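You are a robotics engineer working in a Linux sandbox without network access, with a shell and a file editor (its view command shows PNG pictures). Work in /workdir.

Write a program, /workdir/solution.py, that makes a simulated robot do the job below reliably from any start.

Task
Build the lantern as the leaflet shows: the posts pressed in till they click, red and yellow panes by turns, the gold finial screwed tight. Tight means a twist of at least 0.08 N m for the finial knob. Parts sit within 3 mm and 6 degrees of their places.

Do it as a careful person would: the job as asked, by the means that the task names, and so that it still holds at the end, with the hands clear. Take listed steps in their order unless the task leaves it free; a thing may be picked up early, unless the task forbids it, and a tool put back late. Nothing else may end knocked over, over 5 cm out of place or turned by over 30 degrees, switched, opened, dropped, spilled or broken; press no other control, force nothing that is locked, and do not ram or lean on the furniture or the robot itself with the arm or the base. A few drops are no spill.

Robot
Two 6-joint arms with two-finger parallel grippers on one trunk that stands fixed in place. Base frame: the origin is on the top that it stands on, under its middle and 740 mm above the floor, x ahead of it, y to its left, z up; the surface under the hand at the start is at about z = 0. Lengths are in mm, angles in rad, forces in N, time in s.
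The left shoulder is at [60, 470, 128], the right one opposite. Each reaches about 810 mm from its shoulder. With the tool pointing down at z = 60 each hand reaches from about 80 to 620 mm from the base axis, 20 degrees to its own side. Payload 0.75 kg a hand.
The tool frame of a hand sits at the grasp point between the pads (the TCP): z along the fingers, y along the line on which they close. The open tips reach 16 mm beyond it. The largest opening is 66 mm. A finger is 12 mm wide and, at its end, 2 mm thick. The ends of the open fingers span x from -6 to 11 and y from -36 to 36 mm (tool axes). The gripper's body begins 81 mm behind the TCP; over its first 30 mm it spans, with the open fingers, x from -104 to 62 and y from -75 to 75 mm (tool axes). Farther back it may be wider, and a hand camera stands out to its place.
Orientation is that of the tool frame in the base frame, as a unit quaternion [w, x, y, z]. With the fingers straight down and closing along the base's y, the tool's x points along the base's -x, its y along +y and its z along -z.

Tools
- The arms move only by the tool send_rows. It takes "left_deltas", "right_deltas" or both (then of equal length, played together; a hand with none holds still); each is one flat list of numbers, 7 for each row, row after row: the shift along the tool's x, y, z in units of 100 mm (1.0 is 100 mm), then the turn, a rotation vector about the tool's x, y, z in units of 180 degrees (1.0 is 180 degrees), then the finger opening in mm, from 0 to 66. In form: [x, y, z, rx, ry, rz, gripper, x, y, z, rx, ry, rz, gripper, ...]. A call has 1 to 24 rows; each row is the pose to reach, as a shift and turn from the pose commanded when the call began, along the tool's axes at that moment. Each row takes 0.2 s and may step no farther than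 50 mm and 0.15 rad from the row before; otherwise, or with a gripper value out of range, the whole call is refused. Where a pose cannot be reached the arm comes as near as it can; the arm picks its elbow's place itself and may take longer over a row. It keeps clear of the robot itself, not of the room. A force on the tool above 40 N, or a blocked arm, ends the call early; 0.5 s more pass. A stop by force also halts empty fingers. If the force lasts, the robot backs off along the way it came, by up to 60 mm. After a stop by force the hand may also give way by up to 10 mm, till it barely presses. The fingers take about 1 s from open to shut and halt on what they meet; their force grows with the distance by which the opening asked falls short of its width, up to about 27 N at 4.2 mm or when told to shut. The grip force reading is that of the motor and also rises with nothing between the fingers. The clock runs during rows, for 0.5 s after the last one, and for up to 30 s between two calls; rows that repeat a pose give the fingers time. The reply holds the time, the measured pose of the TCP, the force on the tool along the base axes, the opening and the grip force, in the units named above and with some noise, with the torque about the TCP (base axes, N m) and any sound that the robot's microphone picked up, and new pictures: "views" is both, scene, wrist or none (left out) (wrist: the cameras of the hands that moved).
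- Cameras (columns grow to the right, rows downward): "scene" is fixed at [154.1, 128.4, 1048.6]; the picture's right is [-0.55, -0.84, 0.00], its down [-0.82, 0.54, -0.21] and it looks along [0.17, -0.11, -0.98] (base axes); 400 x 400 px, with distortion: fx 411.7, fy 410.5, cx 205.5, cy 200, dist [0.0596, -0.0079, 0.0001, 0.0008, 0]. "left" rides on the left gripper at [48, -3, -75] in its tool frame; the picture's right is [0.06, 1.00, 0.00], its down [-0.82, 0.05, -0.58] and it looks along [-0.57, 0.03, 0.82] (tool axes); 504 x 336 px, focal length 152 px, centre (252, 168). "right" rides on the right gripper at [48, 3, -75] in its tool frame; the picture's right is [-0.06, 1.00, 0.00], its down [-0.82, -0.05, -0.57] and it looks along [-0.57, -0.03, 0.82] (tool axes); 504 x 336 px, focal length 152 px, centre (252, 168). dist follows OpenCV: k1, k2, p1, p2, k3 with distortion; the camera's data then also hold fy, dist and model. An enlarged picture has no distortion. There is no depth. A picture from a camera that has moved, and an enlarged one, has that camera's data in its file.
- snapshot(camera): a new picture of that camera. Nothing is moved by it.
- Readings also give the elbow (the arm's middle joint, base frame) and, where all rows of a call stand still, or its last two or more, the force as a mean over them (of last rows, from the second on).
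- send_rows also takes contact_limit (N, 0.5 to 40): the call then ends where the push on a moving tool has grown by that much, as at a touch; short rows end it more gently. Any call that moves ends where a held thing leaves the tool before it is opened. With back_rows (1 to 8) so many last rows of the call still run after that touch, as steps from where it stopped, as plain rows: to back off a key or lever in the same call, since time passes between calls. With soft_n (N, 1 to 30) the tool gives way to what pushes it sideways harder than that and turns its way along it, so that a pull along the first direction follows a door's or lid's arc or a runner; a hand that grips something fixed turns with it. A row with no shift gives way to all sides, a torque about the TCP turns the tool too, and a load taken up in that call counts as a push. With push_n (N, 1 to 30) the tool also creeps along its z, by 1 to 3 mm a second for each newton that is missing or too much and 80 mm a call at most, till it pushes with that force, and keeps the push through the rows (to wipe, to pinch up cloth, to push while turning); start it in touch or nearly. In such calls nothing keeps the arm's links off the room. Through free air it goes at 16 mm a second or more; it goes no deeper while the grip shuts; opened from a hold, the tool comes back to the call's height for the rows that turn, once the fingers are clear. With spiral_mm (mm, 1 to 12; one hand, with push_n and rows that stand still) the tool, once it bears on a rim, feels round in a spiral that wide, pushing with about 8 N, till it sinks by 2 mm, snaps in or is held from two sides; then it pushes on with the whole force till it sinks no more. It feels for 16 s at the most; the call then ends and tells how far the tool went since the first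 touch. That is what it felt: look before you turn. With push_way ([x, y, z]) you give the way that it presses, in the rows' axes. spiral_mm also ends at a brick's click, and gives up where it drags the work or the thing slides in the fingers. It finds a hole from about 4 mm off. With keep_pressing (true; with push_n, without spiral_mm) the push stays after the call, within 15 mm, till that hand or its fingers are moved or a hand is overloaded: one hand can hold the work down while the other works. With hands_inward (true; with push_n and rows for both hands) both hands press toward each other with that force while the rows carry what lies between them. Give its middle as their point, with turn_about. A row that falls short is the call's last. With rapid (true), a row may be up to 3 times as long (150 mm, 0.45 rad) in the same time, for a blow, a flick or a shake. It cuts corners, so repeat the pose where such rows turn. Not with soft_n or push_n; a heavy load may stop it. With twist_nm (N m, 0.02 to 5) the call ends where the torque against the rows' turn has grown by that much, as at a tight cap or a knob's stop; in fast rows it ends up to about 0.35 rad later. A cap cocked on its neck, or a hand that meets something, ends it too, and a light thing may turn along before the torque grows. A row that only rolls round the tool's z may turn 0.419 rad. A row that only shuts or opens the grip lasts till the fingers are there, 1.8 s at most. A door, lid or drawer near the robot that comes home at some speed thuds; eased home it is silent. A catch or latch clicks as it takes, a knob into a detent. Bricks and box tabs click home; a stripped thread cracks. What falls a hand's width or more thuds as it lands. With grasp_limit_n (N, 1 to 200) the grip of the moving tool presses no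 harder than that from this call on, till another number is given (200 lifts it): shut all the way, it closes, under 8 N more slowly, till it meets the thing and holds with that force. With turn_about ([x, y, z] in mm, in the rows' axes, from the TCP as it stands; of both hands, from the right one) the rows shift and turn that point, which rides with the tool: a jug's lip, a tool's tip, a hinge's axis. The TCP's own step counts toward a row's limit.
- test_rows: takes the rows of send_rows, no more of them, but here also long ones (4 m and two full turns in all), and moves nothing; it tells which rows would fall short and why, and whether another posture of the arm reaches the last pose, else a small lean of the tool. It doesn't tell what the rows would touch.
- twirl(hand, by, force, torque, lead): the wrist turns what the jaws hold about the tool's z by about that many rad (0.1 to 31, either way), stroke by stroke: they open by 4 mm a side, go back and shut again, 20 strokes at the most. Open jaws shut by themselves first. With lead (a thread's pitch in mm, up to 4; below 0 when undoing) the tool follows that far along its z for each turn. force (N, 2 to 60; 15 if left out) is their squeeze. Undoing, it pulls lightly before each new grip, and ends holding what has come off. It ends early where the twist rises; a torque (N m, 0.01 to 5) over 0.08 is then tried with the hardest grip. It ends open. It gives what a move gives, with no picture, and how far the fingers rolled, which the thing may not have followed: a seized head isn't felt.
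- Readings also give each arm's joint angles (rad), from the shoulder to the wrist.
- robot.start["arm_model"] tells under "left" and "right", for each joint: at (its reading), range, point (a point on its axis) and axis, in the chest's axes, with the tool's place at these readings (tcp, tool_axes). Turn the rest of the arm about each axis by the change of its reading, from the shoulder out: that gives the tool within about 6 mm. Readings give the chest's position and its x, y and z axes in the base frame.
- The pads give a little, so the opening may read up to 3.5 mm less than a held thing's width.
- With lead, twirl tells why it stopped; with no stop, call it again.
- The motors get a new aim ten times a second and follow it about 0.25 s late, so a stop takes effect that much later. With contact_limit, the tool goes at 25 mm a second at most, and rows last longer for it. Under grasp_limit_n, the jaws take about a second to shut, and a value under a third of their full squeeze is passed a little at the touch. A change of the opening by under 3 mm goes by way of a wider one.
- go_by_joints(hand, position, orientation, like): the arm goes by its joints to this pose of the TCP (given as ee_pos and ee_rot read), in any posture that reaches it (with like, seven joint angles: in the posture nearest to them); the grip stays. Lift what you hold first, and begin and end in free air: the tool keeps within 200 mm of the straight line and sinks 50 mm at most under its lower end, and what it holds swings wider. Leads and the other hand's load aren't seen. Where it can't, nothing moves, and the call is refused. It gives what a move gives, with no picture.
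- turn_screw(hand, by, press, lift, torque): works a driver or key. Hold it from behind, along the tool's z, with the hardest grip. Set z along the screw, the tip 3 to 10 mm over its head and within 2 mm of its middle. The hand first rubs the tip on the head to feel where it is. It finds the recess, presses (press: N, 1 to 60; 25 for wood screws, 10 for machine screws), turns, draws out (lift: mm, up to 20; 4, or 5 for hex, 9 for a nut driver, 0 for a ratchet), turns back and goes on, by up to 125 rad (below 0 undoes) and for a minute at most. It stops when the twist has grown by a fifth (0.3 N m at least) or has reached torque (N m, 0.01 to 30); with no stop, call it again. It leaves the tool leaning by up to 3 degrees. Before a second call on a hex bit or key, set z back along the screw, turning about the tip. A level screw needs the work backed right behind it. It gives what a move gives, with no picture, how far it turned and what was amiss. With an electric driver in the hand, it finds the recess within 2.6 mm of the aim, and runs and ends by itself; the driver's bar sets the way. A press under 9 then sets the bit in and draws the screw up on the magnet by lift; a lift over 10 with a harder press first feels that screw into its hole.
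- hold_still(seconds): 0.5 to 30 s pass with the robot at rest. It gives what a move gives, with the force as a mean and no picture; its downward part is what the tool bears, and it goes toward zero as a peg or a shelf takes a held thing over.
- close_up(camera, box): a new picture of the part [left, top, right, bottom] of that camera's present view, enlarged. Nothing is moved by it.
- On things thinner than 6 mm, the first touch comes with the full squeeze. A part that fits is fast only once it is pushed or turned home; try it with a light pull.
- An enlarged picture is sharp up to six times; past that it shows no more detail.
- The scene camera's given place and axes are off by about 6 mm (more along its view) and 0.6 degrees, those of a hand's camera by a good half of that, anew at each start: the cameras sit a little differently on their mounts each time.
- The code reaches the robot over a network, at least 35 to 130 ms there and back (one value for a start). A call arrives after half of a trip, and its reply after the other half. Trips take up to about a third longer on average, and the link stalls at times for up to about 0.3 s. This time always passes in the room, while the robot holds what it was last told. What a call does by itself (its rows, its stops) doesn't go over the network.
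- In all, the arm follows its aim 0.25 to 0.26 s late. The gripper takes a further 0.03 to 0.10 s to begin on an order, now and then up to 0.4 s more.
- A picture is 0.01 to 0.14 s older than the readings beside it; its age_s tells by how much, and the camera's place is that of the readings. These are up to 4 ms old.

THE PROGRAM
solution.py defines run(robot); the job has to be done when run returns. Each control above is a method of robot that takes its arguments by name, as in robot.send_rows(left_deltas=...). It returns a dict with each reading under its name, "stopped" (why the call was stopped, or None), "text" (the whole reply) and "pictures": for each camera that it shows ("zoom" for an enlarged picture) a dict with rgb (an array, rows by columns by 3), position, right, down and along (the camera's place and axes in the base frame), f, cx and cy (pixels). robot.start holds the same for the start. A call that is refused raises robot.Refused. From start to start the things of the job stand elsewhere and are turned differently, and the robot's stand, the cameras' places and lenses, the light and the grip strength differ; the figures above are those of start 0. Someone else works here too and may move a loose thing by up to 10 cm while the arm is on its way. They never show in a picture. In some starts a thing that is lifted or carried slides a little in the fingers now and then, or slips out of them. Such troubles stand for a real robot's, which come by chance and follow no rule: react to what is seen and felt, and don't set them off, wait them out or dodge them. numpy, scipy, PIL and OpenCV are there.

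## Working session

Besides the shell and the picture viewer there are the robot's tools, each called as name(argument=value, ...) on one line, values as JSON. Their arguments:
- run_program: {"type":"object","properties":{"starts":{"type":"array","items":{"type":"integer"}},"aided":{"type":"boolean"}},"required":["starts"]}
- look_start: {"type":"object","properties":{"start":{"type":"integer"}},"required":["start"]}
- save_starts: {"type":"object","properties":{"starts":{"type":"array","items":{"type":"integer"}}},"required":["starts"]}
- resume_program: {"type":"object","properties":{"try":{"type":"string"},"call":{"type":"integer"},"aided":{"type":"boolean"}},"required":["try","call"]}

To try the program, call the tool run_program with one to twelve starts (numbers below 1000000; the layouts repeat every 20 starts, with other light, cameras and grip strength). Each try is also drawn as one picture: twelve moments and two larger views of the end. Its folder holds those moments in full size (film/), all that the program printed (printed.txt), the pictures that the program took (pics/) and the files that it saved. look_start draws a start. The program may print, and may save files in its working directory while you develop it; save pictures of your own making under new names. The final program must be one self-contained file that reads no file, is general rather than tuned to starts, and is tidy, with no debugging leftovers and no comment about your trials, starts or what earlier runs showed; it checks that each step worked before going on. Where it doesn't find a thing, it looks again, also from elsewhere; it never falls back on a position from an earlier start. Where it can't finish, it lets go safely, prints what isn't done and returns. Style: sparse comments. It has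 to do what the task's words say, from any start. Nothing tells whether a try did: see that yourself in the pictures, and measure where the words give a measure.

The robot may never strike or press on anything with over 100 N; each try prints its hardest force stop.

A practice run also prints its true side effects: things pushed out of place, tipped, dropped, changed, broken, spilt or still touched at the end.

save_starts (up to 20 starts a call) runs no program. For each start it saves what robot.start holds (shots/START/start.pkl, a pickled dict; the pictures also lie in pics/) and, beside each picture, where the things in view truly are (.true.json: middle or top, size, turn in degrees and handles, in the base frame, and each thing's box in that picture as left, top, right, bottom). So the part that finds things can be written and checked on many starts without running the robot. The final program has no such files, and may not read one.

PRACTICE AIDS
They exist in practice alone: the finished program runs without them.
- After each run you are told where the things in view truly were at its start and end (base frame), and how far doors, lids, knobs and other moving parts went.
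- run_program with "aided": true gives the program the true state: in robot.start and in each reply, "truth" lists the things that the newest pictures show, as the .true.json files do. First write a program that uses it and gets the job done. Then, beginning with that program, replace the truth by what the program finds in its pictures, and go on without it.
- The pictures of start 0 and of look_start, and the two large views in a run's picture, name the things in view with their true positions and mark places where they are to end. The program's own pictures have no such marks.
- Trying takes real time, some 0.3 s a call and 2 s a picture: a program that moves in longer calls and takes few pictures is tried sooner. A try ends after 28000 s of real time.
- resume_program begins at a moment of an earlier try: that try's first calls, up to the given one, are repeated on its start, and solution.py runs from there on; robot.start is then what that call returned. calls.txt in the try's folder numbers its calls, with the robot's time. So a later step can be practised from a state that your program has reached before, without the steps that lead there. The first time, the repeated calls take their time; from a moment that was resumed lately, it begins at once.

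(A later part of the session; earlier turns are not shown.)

run_program(starts=[32,33,34,35,36,37,38,39,40,41,42,43])

```text
start 32: the program ran to its end; ended at 1160 s after 741 calls; force stops 0; side effects: none; picture: runs/030_start32/film.png
truly, at the start (base frame, mm): electric candle middle [444.0, -2.0, 36.0], turned -156.0 degrees; red pane middle [381.0, -304.0, 71.0], turned -104.0 degrees; yellow pane middle [359.0, -381.0, 71.0], turned -104.0 degrees; red pane middle [421.0, -314.0, 71.0], turned -104.0 degrees; yellow pane middle [402.0, -392.0, 71.0], turned -104.0 degrees; red pane middle [465.0, -325.0, 71.0], turned -104.0 degrees; yellow pane middle [446.0, -402.0, 71.0], turned -104.0 degrees; lantern frame middle [233.0, 167.0, 7.0], turned -120.0 degrees; lantern roof middle [212.0, -316.0, 35.0], turned 117.0 degrees; lantern post middle [447.0, 182.0, 79.0], turned 92.0 degrees; lantern post middle [449.0, 130.0, 79.0], turned 92.0 degrees; lantern post middle [451.0, 78.0, 79.0], turned 92.0 degrees; lantern post middle [499.0, 184.0, 79.0], turned 92.0 degrees; lantern post middle [501.0, 132.0, 79.0], turned 92.0 degrees; lantern post middle [503.0, 80.0, 79.0], turned 92.0 degrees; finial knob middle [474.0, -196.0, 22.0], turned -140.0 degrees
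truly, at the end (base frame, mm): electric candle middle [286.0, -70.0, 54.0], turned -142.0 degrees; red pane middle [227.0, -69.0, 84.0], turned -90.0 degrees; yellow pane middle [256.0, -121.0, 84.0], turned -30.0 degrees; red pane middle [315.0, -121.0, 84.0], turned -150.0 degrees; lantern frame middle [286.0, -70.0, 159.0], turned -91.0 degrees; lantern roof middle [286.0, -70.0, 192.0], turned 148.0 degrees; lantern post middle [285.0, -138.0, 92.0], turned 60.0 degrees; lantern post middle [344.0, -104.0, 92.0], turned 75.0 degrees; lantern post middle [227.0, -104.0, 92.0], turned 60.0 degrees; lantern post middle [345.0, -36.0, 92.0], turned 60.0 degrees; lantern post middle [227.0, -36.0, 92.0], turned 60.0 degrees; finial knob middle [286.0, -70.0, 239.0], turned -112.0 degrees; front stop middle [264.0, 400.0, 30.0], turned -90.0 degrees; front stop middle [264.0, 468.0, 30.0], turned -90.0 degrees; small yellow cup middle [350.0, 372.0, 30.0], turned -65.0 degrees; small red cup middle [350.0, 460.0, 30.0], turned -90.0 degrees
done
time 1159.8 placed 16

start 33: the program ran to its end; ended at 1395 s after 873 calls; force stops 0; side effects: none; picture: runs/030_start33/film.png
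truly, at the start (base frame, mm): electric candle middle [518.0, -32.0, 36.0], turned -27.0 degrees; red pane middle [406.0, -224.0, 71.0], turned -74.0 degrees; yellow pane middle [425.0, -302.0, 71.0], turned -74.0 degrees; red pane middle [446.0, -212.0, 71.0], turned -74.0 degrees; yellow pane middle [468.0, -289.0, 71.0], turned -74.0 degrees; red pane middle [489.0, -200.0, 71.0], turned -74.0 degrees; yellow pane middle [511.0, -277.0, 71.0], turned -74.0 degrees; lantern frame middle [98.0, 205.0, 7.0], turned 75.0 degrees; lantern roof middle [197.0, -305.0, 35.0], turned 51.0 degrees; lantern post middle [356.0, 278.0, 79.0], turned 72.0 degrees; lantern post middle [340.0, 229.0, 79.0], turned 72.0 degrees; lantern post middle [325.0, 179.0, 79.0], turned 72.0 degrees; lantern post middle [406.0, 262.0, 79.0], turned 72.0 degrees; lantern post middle [390.0, 213.0, 79.0], turned 72.0 degrees; lantern post middle [374.0, 163.0, 79.0], turned 72.0 degrees; finial knob middle [448.0, -97.0, 22.0], turned 123.0 degrees
truly, at the end (base frame, mm): electric candle middle [285.0, -20.0, 54.0], turned 3.0 degrees; red pane middle [314.0, 31.0, 84.0], turned -30.0 degrees; red pane middle [226.0, -20.0, 84.0], turned -90.0 degrees; yellow pane middle [255.0, -71.0, 84.0], turned -30.0 degrees; red pane middle [314.0, -71.0, 84.0], turned -150.0 degrees; lantern frame middle [285.0, -19.0, 159.0], turned 90.0 degrees; lantern roof middle [285.0, -19.0, 192.0], turned 89.0 degrees; lantern post middle [285.0, -88.0, 92.0], turned 30.0 degrees; lantern post middle [344.0, -54.0, 92.0], turned 61.0 degrees; lantern post middle [226.0, -54.0, 92.0], turned 45.0 degrees; lantern post middle [344.0, 14.0, 92.0], turned 30.0 degrees; lantern post middle [226.0, 14.0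, 92.0], turned 46.0 degrees; lantern post middle [285.0, 48.0, 92.0], turned 61.0 degrees; finial knob middle [285.0, -19.0, 239.0], turned 147.0 degrees; front stop middle [264.0, 450.0, 30.0], turned -90.0 degrees; small yellow cup middle [350.0, 422.0, 30.0], turned -65.0 degrees
done
time 1394.5 placed 16

start 34: the program ran to its end; ended at 1455 s after 910 calls; force stops 0; side effects: none; picture: runs/030_start34/film.png
truly, at the start (base frame, mm): electric candle middle [476.0, -36.0, 36.0], turned -35.0 degrees; red pane middle [418.0, -197.0, 71.0], turned -85.0 degrees; yellow pane middle [422.0, -277.0, 71.0], turned -85.0 degrees; red pane middle [460.0, -193.0, 71.0], turned -85.0 degrees; yellow pane middle [467.0, -273.0, 71.0], turned -85.0 degrees; red pane middle [505.0, -189.0, 71.0], turned -85.0 degrees; yellow pane middle [512.0, -269.0, 71.0], turned -85.0 degrees; lantern frame middle [168.0, 219.0, 7.0], turned 175.0 degrees; lantern roof middle [278.0, -340.0, 35.0], turned 110.0 degrees; lantern post middle [357.0, 209.0, 79.0], turned 127.0 degrees; lantern post middle [388.0, 168.0, 79.0], turned 127.0 degrees; lantern post middle [420.0, 126.0, 79.0], turned 127.0 degrees; lantern post middle [398.0, 241.0, 79.0], turned 127.0 degrees; lantern post middle [430.0, 199.0, 79.0], turned 127.0 degrees; lantern post middle [461.0, 158.0, 79.0], turned 127.0 degrees; finial knob middle [344.0, -158.0, 22.0], turned 126.0 degrees
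truly, at the end (base frame, mm): electric candle middle [285.0, -19.0, 54.0], turned -20.0 degrees; red pane middle [315.0, 31.0, 84.0], turned -30.0 degrees; red pane middle [226.0, -19.0, 84.0], turned -90.0 degrees; yellow pane middle [256.0, -71.0, 84.0], turned -30.0 degrees; red pane middle [314.0, -71.0, 84.0], turned -150.0 degrees; lantern frame middle [285.0, -19.0, 159.0], turned -150.0 degrees; lantern roof middle [285.0, -19.0, 192.0], turned -32.0 degrees; lantern post middle [285.0, -88.0, 92.0], turned 105.0 degrees; lantern post middle [344.0, -54.0, 92.0], turned 105.0 degrees; lantern post middle [226.0, 14.0, 92.0], turned 105.0 degrees; lantern post middle [344.0, 14.0, 92.0], turned 106.0 degrees; lantern post middle [226.0, -54.0, 92.0], turned 90.0 degrees; finial knob middle [285.0, -19.0, 239.0], turned -57.0 degrees; front stop middle [264.0, 450.0, 30.0], turned -90.0 degrees; small yellow cup middle [350.0, 422.0, 30.0], turned -65.0 degrees; yellow price ticket middle [216.0, 450.0, 23.0], turned -90.0 degrees
done
time 1454.6 placed 16

start 35: the program ran to its end; ended at 1248 s after 778 calls; force stops 0; side effects: none; picture: runs/030_start35/film.png
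truly, at the start (base frame, mm): electric candle middle [513.0, 9.0, 36.0], turned 156.0 degrees; red pane middle [397.0, -253.0, 71.0], turned -88.0 degrees; yellow pane middle [397.0, -333.0, 71.0], turned -88.0 degrees; red pane middle [438.0, -252.0, 71.0], turned -88.0 degrees; yellow pane middle [442.0, -332.0, 71.0], turned -88.0 degrees; red pane middle [483.0, -250.0, 71.0], turned -88.0 degrees; yellow pane middle [487.0, -330.0, 71.0], turned -88.0 degrees; lantern frame middle [182.0, 184.0, 7.0], turned 144.0 degrees; lantern roof middle [175.0, -304.0, 35.0], turned 28.0 degrees; lantern post middle [441.0, 219.0, 79.0], turned 77.0 degrees; lantern post middle [430.0, 169.0, 79.0], turned 77.0 degrees; lantern post middle [418.0, 118.0, 79.0], turned 77.0 degrees; lantern post middle [492.0, 208.0, 79.0], turned 77.0 degrees; lantern post middle [480.0, 157.0, 79.0], turned 77.0 degrees; lantern post middle [468.0, 106.0, 79.0], turned 77.0 degrees; finial knob middle [337.0, 128.0, 22.0], turned -65.0 degrees
truly, at the end (base frame, mm): electric candle middle [285.0, -70.0, 54.0], turned 171.0 degrees; yellow pane middle [256.0, -121.0, 84.0], turned -30.0 degrees; red pane middle [315.0, -121.0, 84.0], turned -150.0 degrees; lantern frame middle [286.0, -70.0, 159.0], turned 149.0 degrees; lantern roof middle [286.0, -70.0, 192.0], turned 88.0 degrees; lantern post middle [285.0, -138.0, 92.0], turned 29.0 degrees; lantern post middle [344.0, -104.0, 92.0], turned 60.0 degrees; lantern post middle [226.0, -104.0, 92.0], turned 46.0 degrees; lantern post middle [344.0, -36.0, 92.0], turned 42.0 degrees; lantern post middle [286.0, -2.0, 92.0], turned 60.0 degrees; finial knob middle [286.0, -70.0, 239.0], turned -78.0 degrees; front stop middle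 [264.0, 400.0, 30.0], turned -90.0 degrees; front stop middle [264.0, 468.0, 30.0], turned -90.0 degrees; small yellow cup middle [350.0, 372.0, 30.0], turned -65.0 degrees; small red cup middle [350.0, 460.0, 30.0], turned -90.0 degrees; yellow price ticket middle [216.0, 400.0, 23.0], turned -90.0 degrees
done
time 1247.7 placed 16

start 36: the program ran to its end; ended at 1247 s after 772 calls; force stops 0; side effects: none; picture: runs/030_start36/film.png
truly, at the start (base frame, mm): electric candle middle [413.0, -148.0, 36.0], turned -92.0 degrees; red pane middle [391.0, -274.0, 71.0], turned -84.0 degrees; yellow pane middle [396.0, -354.0, 71.0], turned -84.0 degrees; red pane middle [433.0, -269.0, 71.0], turned -84.0 degrees; yellow pane middle [441.0, -349.0, 71.0], turned -84.0 degrees; red pane middle [478.0, -265.0, 71.0], turned -84.0 degrees; yellow pane middle [485.0, -345.0, 71.0], turned -84.0 degrees; lantern frame middle [219.0, 144.0, 7.0], turned -80.0 degrees; lantern roof middle [137.0, -306.0, 35.0], turned 80.0 degrees; lantern post middle [381.0, 199.0, 79.0], turned 101.0 degrees; lantern post middle [391.0, 148.0, 79.0], turned 101.0 degrees; lantern post middle [401.0, 97.0, 79.0], turned 101.0 degrees; lantern post middle [432.0, 209.0, 79.0], turned 101.0 degrees; lantern post middle [442.0, 158.0, 79.0], turned 101.0 degrees; lantern post middle [452.0, 107.0, 79.0], turned 101.0 degrees; finial knob middle [541.0, 159.0, 22.0], turned -124.0 degrees
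truly, at the end (base frame, mm): electric candle middle [285.0, -70.0, 54.0], turned -76.0 degrees; red pane middle [226.0, -70.0, 84.0], turned -90.0 degrees; yellow pane middle [256.0, -122.0, 84.0], turned -29.0 degrees; red pane middle [315.0, -121.0, 84.0], turned -150.0 degrees; lantern frame middle [285.0, -70.0, 159.0], turned -30.0 degrees; lantern roof middle [285.0, -70.0, 192.0], turned 28.0 degrees; lantern post middle [285.0, -139.0, 92.0], turned 61.0 degrees; lantern post middle [226.0, -105.0, 92.0], turned 74.0 degrees; lantern post middle [344.0, -37.0, 92.0], turned 89.0 degrees; lantern post middle [344.0, -105.0, 92.0], turned 75.0 degrees; lantern post middle [285.0, -3.0, 92.0], turned 75.0 degrees; lantern post middle [226.0, -37.0, 92.0], turned 74.0 degrees; finial knob middle [285.0, -70.0, 239.0], turned -165.0 degrees; front stop middle [264.0, 400.0, 30.0], turned -90.0 degrees; small yellow cup middle [350.0, 372.0, 30.0], turned -65.0 degrees; front stop middle [264.0, 468.0, 30.0], turned -90.0 degrees
done
time 1247.1 placed 16

start 37: the program ran to its end; ended at 1138 s after 745 calls; force stops 0; side effects: none; picture: runs/030_start37/film.png
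truly, at the start (base frame, mm): electric candle middle [430.0, -23.0, 36.0], turned -73.0 degrees; red pane middle [382.0, -265.0, 71.0], turned -90.0 degrees; yellow pane middle [378.0, -345.0, 71.0], turned -90.0 degrees; red pane middle [423.0, -265.0, 71.0], turned -90.0 degrees; yellow pane middle [423.0, -345.0, 71.0], turned -90.0 degrees; red pane middle [468.0, -265.0, 71.0], turned -90.0 degrees; yellow pane middle [468.0, -345.0, 71.0], turned -90.0 degrees; lantern frame middle [186.0, 172.0, 7.0], turned 140.0 degrees; lantern roof middle [158.0, -300.0, 35.0], turned -17.0 degrees; lantern post middle [427.0, 207.0, 79.0], turned 125.0 degrees; lantern post middle [456.0, 165.0, 79.0], turned 125.0 degrees; lantern post middle [486.0, 122.0, 79.0], turned 125.0 degrees; lantern post middle [470.0, 237.0, 79.0], turned 125.0 degrees; lantern post middle [499.0, 194.0, 79.0], turned 125.0 degrees; lantern post middle [529.0, 151.0, 79.0], turned 125.0 degrees; finial knob middle [426.0, -148.0, 22.0], turned -74.0 degrees
truly, at the end (base frame, mm): electric candle middle [286.0, -70.0, 54.0], turned -59.0 degrees; red pane middle [227.0, -70.0, 84.0], turned -90.0 degrees; yellow pane middle [256.0, -121.0, 84.0], turned -30.0 degrees; red pane middle [315.0, -121.0, 84.0], turned -150.0 degrees; lantern frame middle [286.0, -70.0, 159.0], turned 149.0 degrees; lantern roof middle [285.0, -70.0, 192.0], turned 28.0 degrees; lantern post middle [285.0, -138.0, 92.0], turned 90.0 degrees; lantern post middle [227.0, -104.0, 92.0], turned 91.0 degrees; lantern post middle [344.0, -104.0, 92.0], turned 89.0 degrees; lantern post middle [227.0, -36.0, 92.0], turned 75.0 degrees; finial knob middle [285.0, -70.0, 239.0], turned -10.0 degrees; front stop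 middle [264.0, 400.0, 30.0], turned -90.0 degrees; front stop middle [264.0, 468.0, 30.0], turned -90.0 degrees; yellow price ticket middle [216.0, 400.0, 23.0], turned -90.0 degrees; red price ticket middle [216.0, 468.0, 23.0], turned -90.0 degrees; small yellow cup middle [350.0, 372.0, 30.0], turned -65.0 degrees
done
time 1137.8 placed 16

start 38: the program ran to its end; ended at 1271 s after 856 calls; force stops 0; side effects: none; picture: runs/030_start38/film.png
truly, at the start (base frame, mm): electric candle middle [463.0, -70.0, 36.0], turned -88.0 degrees; red pane middle [406.0, -262.0, 71.0], turned -83.0 degrees; yellow pane middle [413.0, -342.0, 71.0], turned -83.0 degrees; red pane middle [448.0, -257.0, 71.0], turned -83.0 degrees; yellow pane middle [457.0, -336.0, 71.0], turned -83.0 degrees; red pane middle [492.0, -252.0, 71.0], turned -83.0 degrees; yellow pane middle [502.0, -331.0, 71.0], turned -83.0 degrees; lantern frame middle [263.0, 169.0, 7.0], turned 107.0 degrees; lantern roof middle [233.0, -324.0, 35.0], turned 109.0 degrees; lantern post middle [436.0, 127.0, 79.0], turned 102.0 degrees; lantern post middle [447.0, 77.0, 79.0], turned 102.0 degrees; lantern post middle [458.0, 26.0, 79.0], turned 102.0 degrees; lantern post middle [487.0, 138.0, 79.0], turned 102.0 degrees; lantern post middle [498.0, 88.0, 79.0], turned 102.0 degrees; lantern post middle [509.0, 37.0, 79.0], turned 102.0 degrees; finial knob middle [394.0, -451.0, 22.0], turned -23.0 degrees
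truly, at the end (base frame, mm): electric candle middle [284.0, -70.0, 54.0], turned -72.0 degrees; red pane middle [314.0, -19.0, 84.0], turned -29.0 degrees; yellow pane middle [255.0, -19.0, 84.0], turned -149.0 degrees; red pane middle [226.0, -70.0, 84.0], turned -89.0 degrees; yellow pane middle [255.0, -121.0, 84.0], turned 151.0 degrees; red pane middle [315.0, -120.0, 84.0], turned -149.0 degrees; lantern frame middle [285.0, -70.0, 159.0], turned 90.0 degrees; lantern roof middle [285.0, -70.0, 192.0], turned 89.0 degrees; lantern post middle [344.0, -103.0, 92.0], turned 87.0 degrees; lantern post middle [226.0, -105.0, 92.0], turned 72.0 degrees; lantern post middle [285.0, -138.0, 92.0], turned 106.0 degrees; lantern post middle [343.0, -35.0, 92.0], turned 76.0 degrees; lantern post middle [225.0, -37.0, 92.0], turned 76.0 degrees; lantern post middle [284.0, -2.0, 92.0], turned 90.0 degrees; finial knob middle [285.0, -70.0, 239.0], turned 34.0 degrees; front stop middle [264.0, 400.0, 30.0], turned -90.0 degrees
done
time 1271.4 placed 16

start 39: the program ran to its end; ended at 643 s after 435 calls; force stops 0; side effects: none; picture: runs/030_start39/film.png
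truly, at the start (base frame, mm): electric candle middle [520.0, -72.0, 36.0], turned 146.0 degrees; red pane middle [418.0, -187.0, 71.0], turned -94.0 degrees; yellow pane middle [409.0, -267.0, 71.0], turned -94.0 degrees; red pane middle [459.0, -190.0, 71.0], turned -94.0 degrees; yellow pane middle [454.0, -270.0, 71.0], turned -94.0 degrees; red pane middle [504.0, -194.0, 71.0], turned -94.0 degrees; yellow pane middle [498.0, -273.0, 71.0], turned -94.0 degrees; lantern frame middle [151.0, 213.0, 7.0], turned 86.0 degrees; lantern roof middle [272.0, -415.0, 35.0], turned -82.0 degrees; lantern post middle [469.0, 123.0, 79.0], turned 93.0 degrees; lantern post middle [472.0, 72.0, 79.0], turned 93.0 degrees; lantern post middle [475.0, 20.0, 79.0], turned 93.0 degrees; lantern post middle [521.0, 126.0, 79.0], turned 93.0 degrees; lantern post middle [524.0, 75.0, 79.0], turned 93.0 degrees; lantern post middle [527.0, 23.0, 79.0], turned 93.0 degrees; finial knob middle [406.0, 80.0, 22.0], turned -167.0 degrees
truly, at the end (base frame, mm): electric candle middle [286.0, -70.0, 54.0], turned -170.0 degrees; red pane middle [418.0, -187.0, 71.0], turned -94.0 degrees; yellow pane middle [409.0, -267.0, 71.0], turned -94.0 degrees; red pane middle [459.0, -190.0, 71.0], turned -94.0 degrees; yellow pane middle [454.0, -270.0, 71.0], turned -94.0 degrees; red pane middle [504.0, -194.0, 71.0], turned -94.0 degrees; yellow pane middle [498.0, -273.0, 71.0], turned -94.0 degrees; lantern frame middle [151.0, 213.0, 7.0], turned 86.0 degrees; lantern roof middle [272.0, -415.0, 35.0], turned -82.0 degrees; lantern post middle [344.0, -104.0, 92.0], turned 76.0 degrees; lantern post middle [226.0, -104.0, 92.0], turned 60.0 degrees; lantern post middle [285.0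, -138.0, 92.0], turned 105.0 degrees; lantern post middle [344.0, -36.0, 92.0], turned 75.0 degrees; lantern post middle [226.0, -36.0, 92.0], turned 60.0 degrees; lantern post middle [527.0, 23.0, 79.0], turned 93.0 degrees; finial knob middle [406.0, 80.0, 22.0], turned -167.0 degrees
Trouble cannot get hold of the post
Trouble cannot get hold of the post
time 643.4 placed 6

start 40: the program ran to its end; ended at 1300 s after 815 calls; force stops 0; side effects: none; picture: runs/030_start40/film.png
truly, at the start (base frame, mm): electric candle middle [451.0, -21.0, 36.0], turned -78.0 degrees; red pane middle [397.0, -265.0, 71.0], turned -86.0 degrees; yellow pane middle [399.0, -345.0, 71.0], turned -86.0 degrees; red pane middle [438.0, -262.0, 71.0], turned -86.0 degrees; yellow pane middle [443.0, -342.0, 71.0], turned -86.0 degrees; red pane middle [483.0, -260.0, 71.0], turned -86.0 degrees; yellow pane middle [488.0, -339.0, 71.0], turned -86.0 degrees; lantern frame middle [191.0, 188.0, 7.0], turned -35.0 degrees; lantern roof middle [187.0, -296.0, 35.0], turned 13.0 degrees; lantern post middle [404.0, 239.0, 79.0], turned 110.0 degrees; lantern post middle [422.0, 190.0, 79.0], turned 110.0 degrees; lantern post middle [440.0, 142.0, 79.0], turned 110.0 degrees; lantern post middle [453.0, 257.0, 79.0], turned 110.0 degrees; lantern post middle [471.0, 208.0, 79.0], turned 110.0 degrees; lantern post middle [489.0, 160.0, 79.0], turned 110.0 degrees; finial knob middle [326.0, -220.0, 22.0], turned 84.0 degrees
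truly, at the end (base frame, mm): electric candle middle [286.0, -70.0, 54.0], turned -64.0 degrees; yellow pane middle [257.0, -19.0, 84.0], turned -150.0 degrees; yellow pane middle [256.0, -121.0, 84.0], turned -30.0 degrees; red pane middle [315.0, -121.0, 84.0], turned -150.0 degrees; lantern frame middle [285.0, -70.0, 159.0], turned -31.0 degrees; lantern roof middle [285.0, -70.0, 192.0], turned 28.0 degrees; lantern post middle [285.0, -138.0, 92.0], turned 74.0 degrees; lantern post middle [344.0, -104.0, 92.0], turned 89.0 degrees; lantern post middle [345.0, -36.0, 92.0], turned 89.0 degrees; lantern post middle [226.0, -104.0, 92.0], turned 60.0 degrees; lantern post middle [286.0, -2.0, 92.0], turned 89.0 degrees; lantern post middle [227.0, -36.0, 92.0], turned 75.0 degrees; finial knob middle [285.0, -70.0, 239.0], turned 87.0 degrees; front stop middle [264.0, 400.0, 30.0], turned -90.0 degrees; front stop middle [264.0, 468.0, 30.0], turned -90.0 degrees; small yellow cup middle [350.0, 372.0, 30.0], turned -65.0 degrees
done
time 1300.3 placed 16

start 41: the program ran to its end; ended at 1188 s after 774 calls; force stops 0; side effects: none; picture: runs/030_start41/film.png
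truly, at the start (base frame, mm): electric candle middle [489.0, 119.0, 36.0], turned -14.0 degrees; red pane middle [376.0, -261.0, 71.0], turned -73.0 degrees; yellow pane middle [396.0, -338.0, 71.0], turned -73.0 degrees; red pane middle [416.0, -249.0, 71.0], turned -73.0 degrees; yellow pane middle [439.0, -325.0, 71.0], turned -73.0 degrees; red pane middle [459.0, -236.0, 71.0], turned -73.0 degrees; yellow pane middle [482.0, -312.0, 71.0], turned -73.0 degrees; lantern frame middle [157.0, 164.0, 7.0], turned 99.0 degrees; lantern roof middle [188.0, -290.0, 35.0], turned -18.0 degrees; lantern post middle [363.0, 243.0, 79.0], turned 96.0 degrees; lantern post middle [368.0, 192.0, 79.0], turned 96.0 degrees; lantern post middle [374.0, 140.0, 79.0], turned 96.0 degrees; lantern post middle [414.0, 249.0, 79.0], turned 96.0 degrees; lantern post middle [420.0, 198.0, 79.0], turned 96.0 degrees; lantern post middle [426.0, 146.0, 79.0], turned 96.0 degrees; finial knob middle [288.0, 125.0, 22.0], turned -159.0 degrees
truly, at the end (base frame, mm): red pane middle [226.0, -70.0, 84.0], turned -90.0 degrees; yellow pane middle [256.0, -121.0, 84.0], turned -30.0 degrees; red pane middle [315.0, -121.0, 84.0], turned -150.0 degrees; lantern frame middle [285.0, -70.0, 159.0], turned 90.0 degrees; lantern roof middle [285.0, -70.0, 192.0], turned 28.0 degrees; lantern post middle [285.0, -138.0, 92.0], turned 46.0 degrees; lantern post middle [344.0, -104.0, 92.0], turned 75.0 degrees; lantern post middle [226.0, -36.0, 92.0], turned 75.0 degrees; lantern post middle [226.0, -104.0, 92.0], turned 60.0 degrees; lantern post middle [344.0, -36.0, 92.0], turned 75.0 degrees; finial knob middle [285.0, -70.0, 239.0], turned -170.0 degrees; front stop middle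 [264.0, 400.0, 30.0], turned -90.0 degrees; front stop middle [264.0, 468.0, 30.0], turned -90.0 degrees; small yellow cup middle [350.0, 372.0, 30.0], turned -65.0 degrees; small red cup middle [350.0, 460.0, 30.0], turned -90.0 degrees; yellow price ticket middle [216.0, 400.0, 23.0], turned -90.0 degrees
done
time 1188.1 placed 16

start 42: the program ran to its end; ended at 1462 s after 924 calls; force stops 0; side effects: none; picture: runs/030_start42/film.png
truly, at the start (base frame, mm): electric candle middle [432.0, -78.0, 36.0], turned -50.0 degrees; red pane middle [405.0, -268.0, 71.0], turned -72.0 degrees; yellow pane middle [426.0, -345.0, 71.0], turned -72.0 degrees; red pane middle [444.0, -255.0, 71.0], turned -72.0 degrees; yellow pane middle [469.0, -331.0, 71.0], turned -72.0 degrees; red pane middle [487.0, -241.0, 71.0], turned -72.0 degrees; yellow pane middle [512.0, -317.0, 71.0], turned -72.0 degrees; lantern frame middle [143.0, 247.0, 7.0], turned 169.0 degrees; lantern roof middle [230.0, -251.0, 35.0], turned 111.0 degrees; lantern post middle [397.0, 263.0, 79.0], turned 68.0 degrees; lantern post middle [378.0, 215.0, 79.0], turned 68.0 degrees; lantern post middle [359.0, 166.0, 79.0], turned 68.0 degrees; lantern post middle [445.0, 244.0, 79.0], turned 68.0 degrees; lantern post middle [426.0, 196.0, 79.0], turned 68.0 degrees; lantern post middle [407.0, 147.0, 79.0], turned 68.0 degrees; finial knob middle [410.0, 64.0, 22.0], turned -83.0 degrees
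truly, at the end (base frame, mm): electric candle middle [286.0, -19.0, 54.0], turned -35.0 degrees; red pane middle [226.0, -19.0, 84.0], turned -90.0 degrees; red pane middle [315.0, -70.0, 84.0], turned -150.0 degrees; yellow pane middle [255.0, -70.0, 84.0], turned -30.0 degrees; lantern frame middle [286.0, -19.0, 159.0], turned 90.0 degrees; lantern roof middle [286.0, -19.0, 192.0], turned 149.0 degrees; lantern post middle [344.0, -54.0, 92.0], turned 45.0 degrees; lantern post middle [285.0, -88.0, 92.0], turned 44.0 degrees; lantern post middle [226.0, -54.0, 92.0], turned 29.0 degrees; lantern post middle [344.0, 14.0, 92.0], turned 29.0 degrees; lantern post middle [226.0, 14.0, 92.0], turned 15.0 degrees; finial knob middle [286.0, -19.0, 239.0], turned -62.0 degrees; front stop middle [264.0, 450.0, 30.0], turned -90.0 degrees; small yellow cup middle [350.0, 422.0, 30.0], turned -65.0 degrees; yellow price ticket middle [216.0, 450.0, 23.0], turned -90.0 degrees; front stop middle [264.0, 518.0, 30.0], turned -90.0 degrees
done
time 1461.7 placed 16

start 43: the program ran to its end; ended at 1276 s after 822 calls; force stops 0; side effects: none; picture: runs/030_start43/film.png
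truly, at the start (base frame, mm): electric candle middle [483.0, 278.0, 36.0], turned -163.0 degrees; red pane middle [322.0, -210.0, 71.0], turned -81.0 degrees; yellow pane middle [331.0, -289.0, 71.0], turned -81.0 degrees; red pane middle [363.0, -203.0, 71.0], turned -81.0 degrees; yellow pane middle [375.0, -282.0, 71.0], turned -81.0 degrees; red pane middle [407.0, -196.0, 71.0], turned -81.0 degrees; yellow pane middle [420.0, -275.0, 71.0], turned -81.0 degrees; lantern frame middle [207.0, 237.0, 7.0], turned -84.0 degrees; lantern roof middle [60.0, -227.0, 35.0], turned 1.0 degrees; lantern post middle [341.0, 268.0, 79.0], turned 101.0 degrees; lantern post middle [351.0, 217.0, 79.0], turned 101.0 degrees; lantern post middle [360.0, 166.0, 79.0], turned 101.0 degrees; lantern post middle [392.0, 278.0, 79.0], turned 101.0 degrees; lantern post middle [402.0, 227.0, 79.0], turned 101.0 degrees; lantern post middle [412.0, 176.0, 79.0], turned 101.0 degrees; finial knob middle [243.0, -182.0, 22.0], turned -169.0 degrees
truly, at the end (base frame, mm): electric candle middle [285.0, -21.0, 54.0], turned 167.0 degrees; red pane middle [226.0, -20.0, 84.0], turned -90.0 degrees; yellow pane middle [256.0, -71.0, 84.0], turned -30.0 degrees; red pane middle [315.0, -71.0, 84.0], turned -150.0 degrees; lantern frame middle [285.0, -20.0, 159.0], turned -90.0 degrees; lantern roof middle [285.0, -20.0, 192.0], turned -32.0 degrees; lantern post middle [285.0, -88.0, 92.0], turned 59.0 degrees; lantern post middle [226.0, -54.0, 92.0], turned 61.0 degrees; lantern post middle [226.0, 14.0, 92.0], turned 75.0 degrees; lantern post middle [344.0, -54.0, 92.0], turned 88.0 degrees; lantern post middle [344.0, 14.0, 92.0], turned 75.0 degrees; lantern post middle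 [285.0, 48.0, 92.0], turned 84.0 degrees; finial knob middle [285.0, -20.0, 239.0], turned -154.0 degrees; front stop middle [264.0, 450.0, 30.0], turned -90.0 degrees; small yellow cup middle [350.0, 422.0, 30.0], turned -65.0 degrees; yellow price ticket middle [216.0, 450.0, 23.0], turned -90.0 degrees
done
time 1275.6 placed 16
```

```bash
cd /workdir; ls runs | tail -30; wc -l dev/parts/*; tail -60 runs/030_start39/trace.txt
```

```text
028_start16
028_start17
028_start18
028_start19
028_start2
028_start3
029_start20
029_start21
029_start22
029_start23
029_start24
029_start25
029_start26
029_start27
029_start28
029_start29
029_start30
029_start31
030_start32
030_start33
030_start34
030_start35
030_start36
030_start37
030_start38
030_start39
030_start40
030_start41
030_start42
030_start43
   92 dev/parts/00_head.py
  301 dev/parts/10_arm.py
  209 dev/parts/20_vision.py
  219 dev/parts/30_shapes.py
  109 dev/parts/40_room.py
  124 dev/parts/50_spot.py
  248 dev/parts/60_job.py
  372 dev/parts/70_handle.py
  180 dev/parts/80_build.py
 1854 total
[248 376s]    <send_rows> snap 
[248 376s]   press 1 short [-0.26 -0.85 -0.27] snap F [-0.2, 4.8, 2.4] gap 13.4
[251 381s] LET GO left [227.08 -37.85  19.36]
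[251 381s] checkpoint 6
[251 381s] === install post 6
[254 386s]   fit sight post holder slack 6 moved [ 0.06 -0.18  0.01] [-0.   -0.   -0.03] share 1.00 good 8 at [499.31  70.26   0.01]
[255 386s]   fit sight post holder slack 9 moved [-0.08 -0.05 -0.  ] [-0.  -0.  -0.1] share 1.00 good 8 at [499.18  70.4   -0.  ]
[255 386s] take post brown left False gap 30.1 lean 36 hold dev 
[266 402s] find post 0.76 [529.43  18.37] 0
[269 407s]   fit sight post holder slack 6 moved [-1.38  1.83 -0.08] [ 0.   -0.   -0.27] share 1.00 good 8 at [499.38  70.78  -0.08]
[270 407s]   fit sight post holder slack 9 moved [-1.74  2.11 -0.04] [ 0.   -0.   -0.19] share 1.00 good 7 at [499.02  71.06  -0.04]
[270 407s] take post brown left False gap 30.1 lean 36 hold dev 
[281 423s] find post 0.75 [529.43  18.37] 0
[284 428s]   fit sight post holder slack 6 moved [-1.56  1.81 -0.08] [ 0.    0.   -0.27] share 1.00 good 8 at [499.2   70.76  -0.08]
[285 428s]   fit sight post holder slack 9 moved [-1.54  2.19 -0.04] [ 0.   -0.   -0.43] share 1.00 good 8 at [499.22  71.14  -0.04]
[285 428s] take post brown left False gap 30.1 lean 36 hold dev 
[296 444s] find post 0.75 [529.43  18.37] 0
[299 448s]   fit sight post holder slack 6 moved [-1.38  1.8  -0.08] [ 0.    0.   -0.42] share 1.00 good 8 at [499.38  70.75  -0.08]
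[300 448s]   fit sight post holder slack 9 moved [-1.55  1.93 -0.04] [ 0.   -0.   -0.28] share 1.00 good 8 at [499.2   70.88  -0.04]
[300 448s] take post brown left False gap 30.1 lean 36 hold dev 
[311 465s] find post 0.75 [529.43  18.37] 0
[314 470s]   fit sight post holder slack 6 moved [-1.49  2.16 -0.09] [ 0.   -0.   -0.26] share 1.00 good 8 at [499.27  71.11  -0.09]
[315 470s]   fit sight post holder slack 9 moved [-1.81  2.24 -0.04] [-0.   -0.    0.04] share 1.00 good 8 at [498.94  71.19  -0.04]
[315 470s] take post brown left False gap 30.1 lean 36 hold dev 
[326 486s] find post 0.74 [529.43  18.37] 0
[329 490s]   fit sight post holder slack 6 moved [-1.44  1.54 -0.07] [ 0.    0.   -0.07] share 1.00 good 8 at [499.31  70.49  -0.07]
[330 490s]   fit sight post holder slack 9 moved [-1.45  1.72 -0.03] [ 0.   -0.   -0.26] share 1.00 good 8 at [499.31  70.67  -0.03]
[330 490s] take post brown left False gap 30.1 lean 36 hold dev 
[341 507s] find post 0.75 [529.43  18.37] 0
[341 507s] TROUBLE cannot get hold of the post ['build', 'put_posts', 'install', 'install', 'fetch']
[341 507s] checkpoint fail0
[343 512s] checkpoint 6
[343 512s] === install post 6
[346 517s]   fit sight post holder slack 6 moved [-1.46  1.72 -0.08] [ 0.   -0.   -0.21] share 1.00 good 8 at [499.3   70.67  -0.08]
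[347 517s]   fit sight post holder slack 9 moved [-1.55  1.79 -0.04] [-0.   -0.   -0.15] share 1.00 good 8 at [499.21  70.74  -0.04]
[347 517s] take post brown left False gap 30.1 lean 36 hold dev 
[358 534s] find post 0.75 [529.43  18.37] 0
[361 538s]   fit sight post holder slack 6 moved [-1.44  1.72 -0.08] [ 0.    0.   -0.31] share 1.00 good 7 at [499.31  70.67  -0.08]
[362 538s]   fit sight post holder slack 9 moved [-1.52  1.95 -0.04] [ 0.   -0.   -0.36] share 1.00 good 7 at [499.24  70.9   -0.04]
[362 538s] take post brown left False gap 30.1 lean 36 hold dev 
[373 555s] find post 0.74 [529.43  18.37] 0
[376 559s]   fit sight post holder slack 6 moved [-1.59  1.59 -0.08] [ 0.    0.   -0.29] share 1.00 good 8 at [499.17  70.54  -0.08]
[377 559s]   fit sight post holder slack 9 moved [-1.76  1.62 -0.04] [ 0.   -0.   -0.05] share 1.00 good 8 at [499.    70.57  -0.04]
[377 559s] take post brown left False gap 30.1 lean 36 hold dev 
[388 576s] find post 0.74 [529.43  18.37] 0
[391 580s]   fit sight post holder slack 6 moved [-1.55  1.73 -0.08] [ 0.  -0.  -0.2] share 1.00 good 8 at [499.21  70.68  -0.08]
[392 580s]   fit sight post holder slack 9 moved [-1.95  2.04 -0.04] [-0.   -0.   -0.09] share 1.00 good 8 at [498.8   70.99  -0.04]
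[392 580s] take post brown left False gap 30.1 lean 36 hold dev 
[403 597s] find post 0.74 [529.43  18.37] 0
[406 601s]   fit sight post holder slack 6 moved [-1.65  1.57 -0.08] [ 0.   -0.   -0.36] share 1.00 good 8 at [499.1   70.52  -0.08]
[407 601s]   fit sight post holder slack 9 moved [-1.83  1.67 -0.04] [-0.   -0.   -0.24] share 1.00 good 8 at [498.92  70.62  -0.04]
[407 601s] take post brown left False gap 30.1 lean 36 hold dev 
[418 618s] find post 0.75 [529.43  18.37] 0
[421 622s]   fit sight post holder slack 6 moved [-1.2   1.77 -0.07] [ 0.   -0.   -0.29] share 1.00 good 8 at [499.56  70.72  -0.07]
[422 622s]   fit sight post holder slack 9 moved [-1.28  2.   -0.04] [ 0.    0.   -0.32] share 1.00 good 8 at [499.47  70.95  -0.04]
[422 622s] take post brown left False gap 30.1 lean 36 hold dev 
[433 639s] find post 0.75 [529.43  18.37] 0
[433 639s] TROUBLE cannot get hold of the post ['build', 'put_posts', 'install', 'install', 'fetch']
[433 639s] checkpoint fail1
[435 643s] real time 886 cpu 40
```

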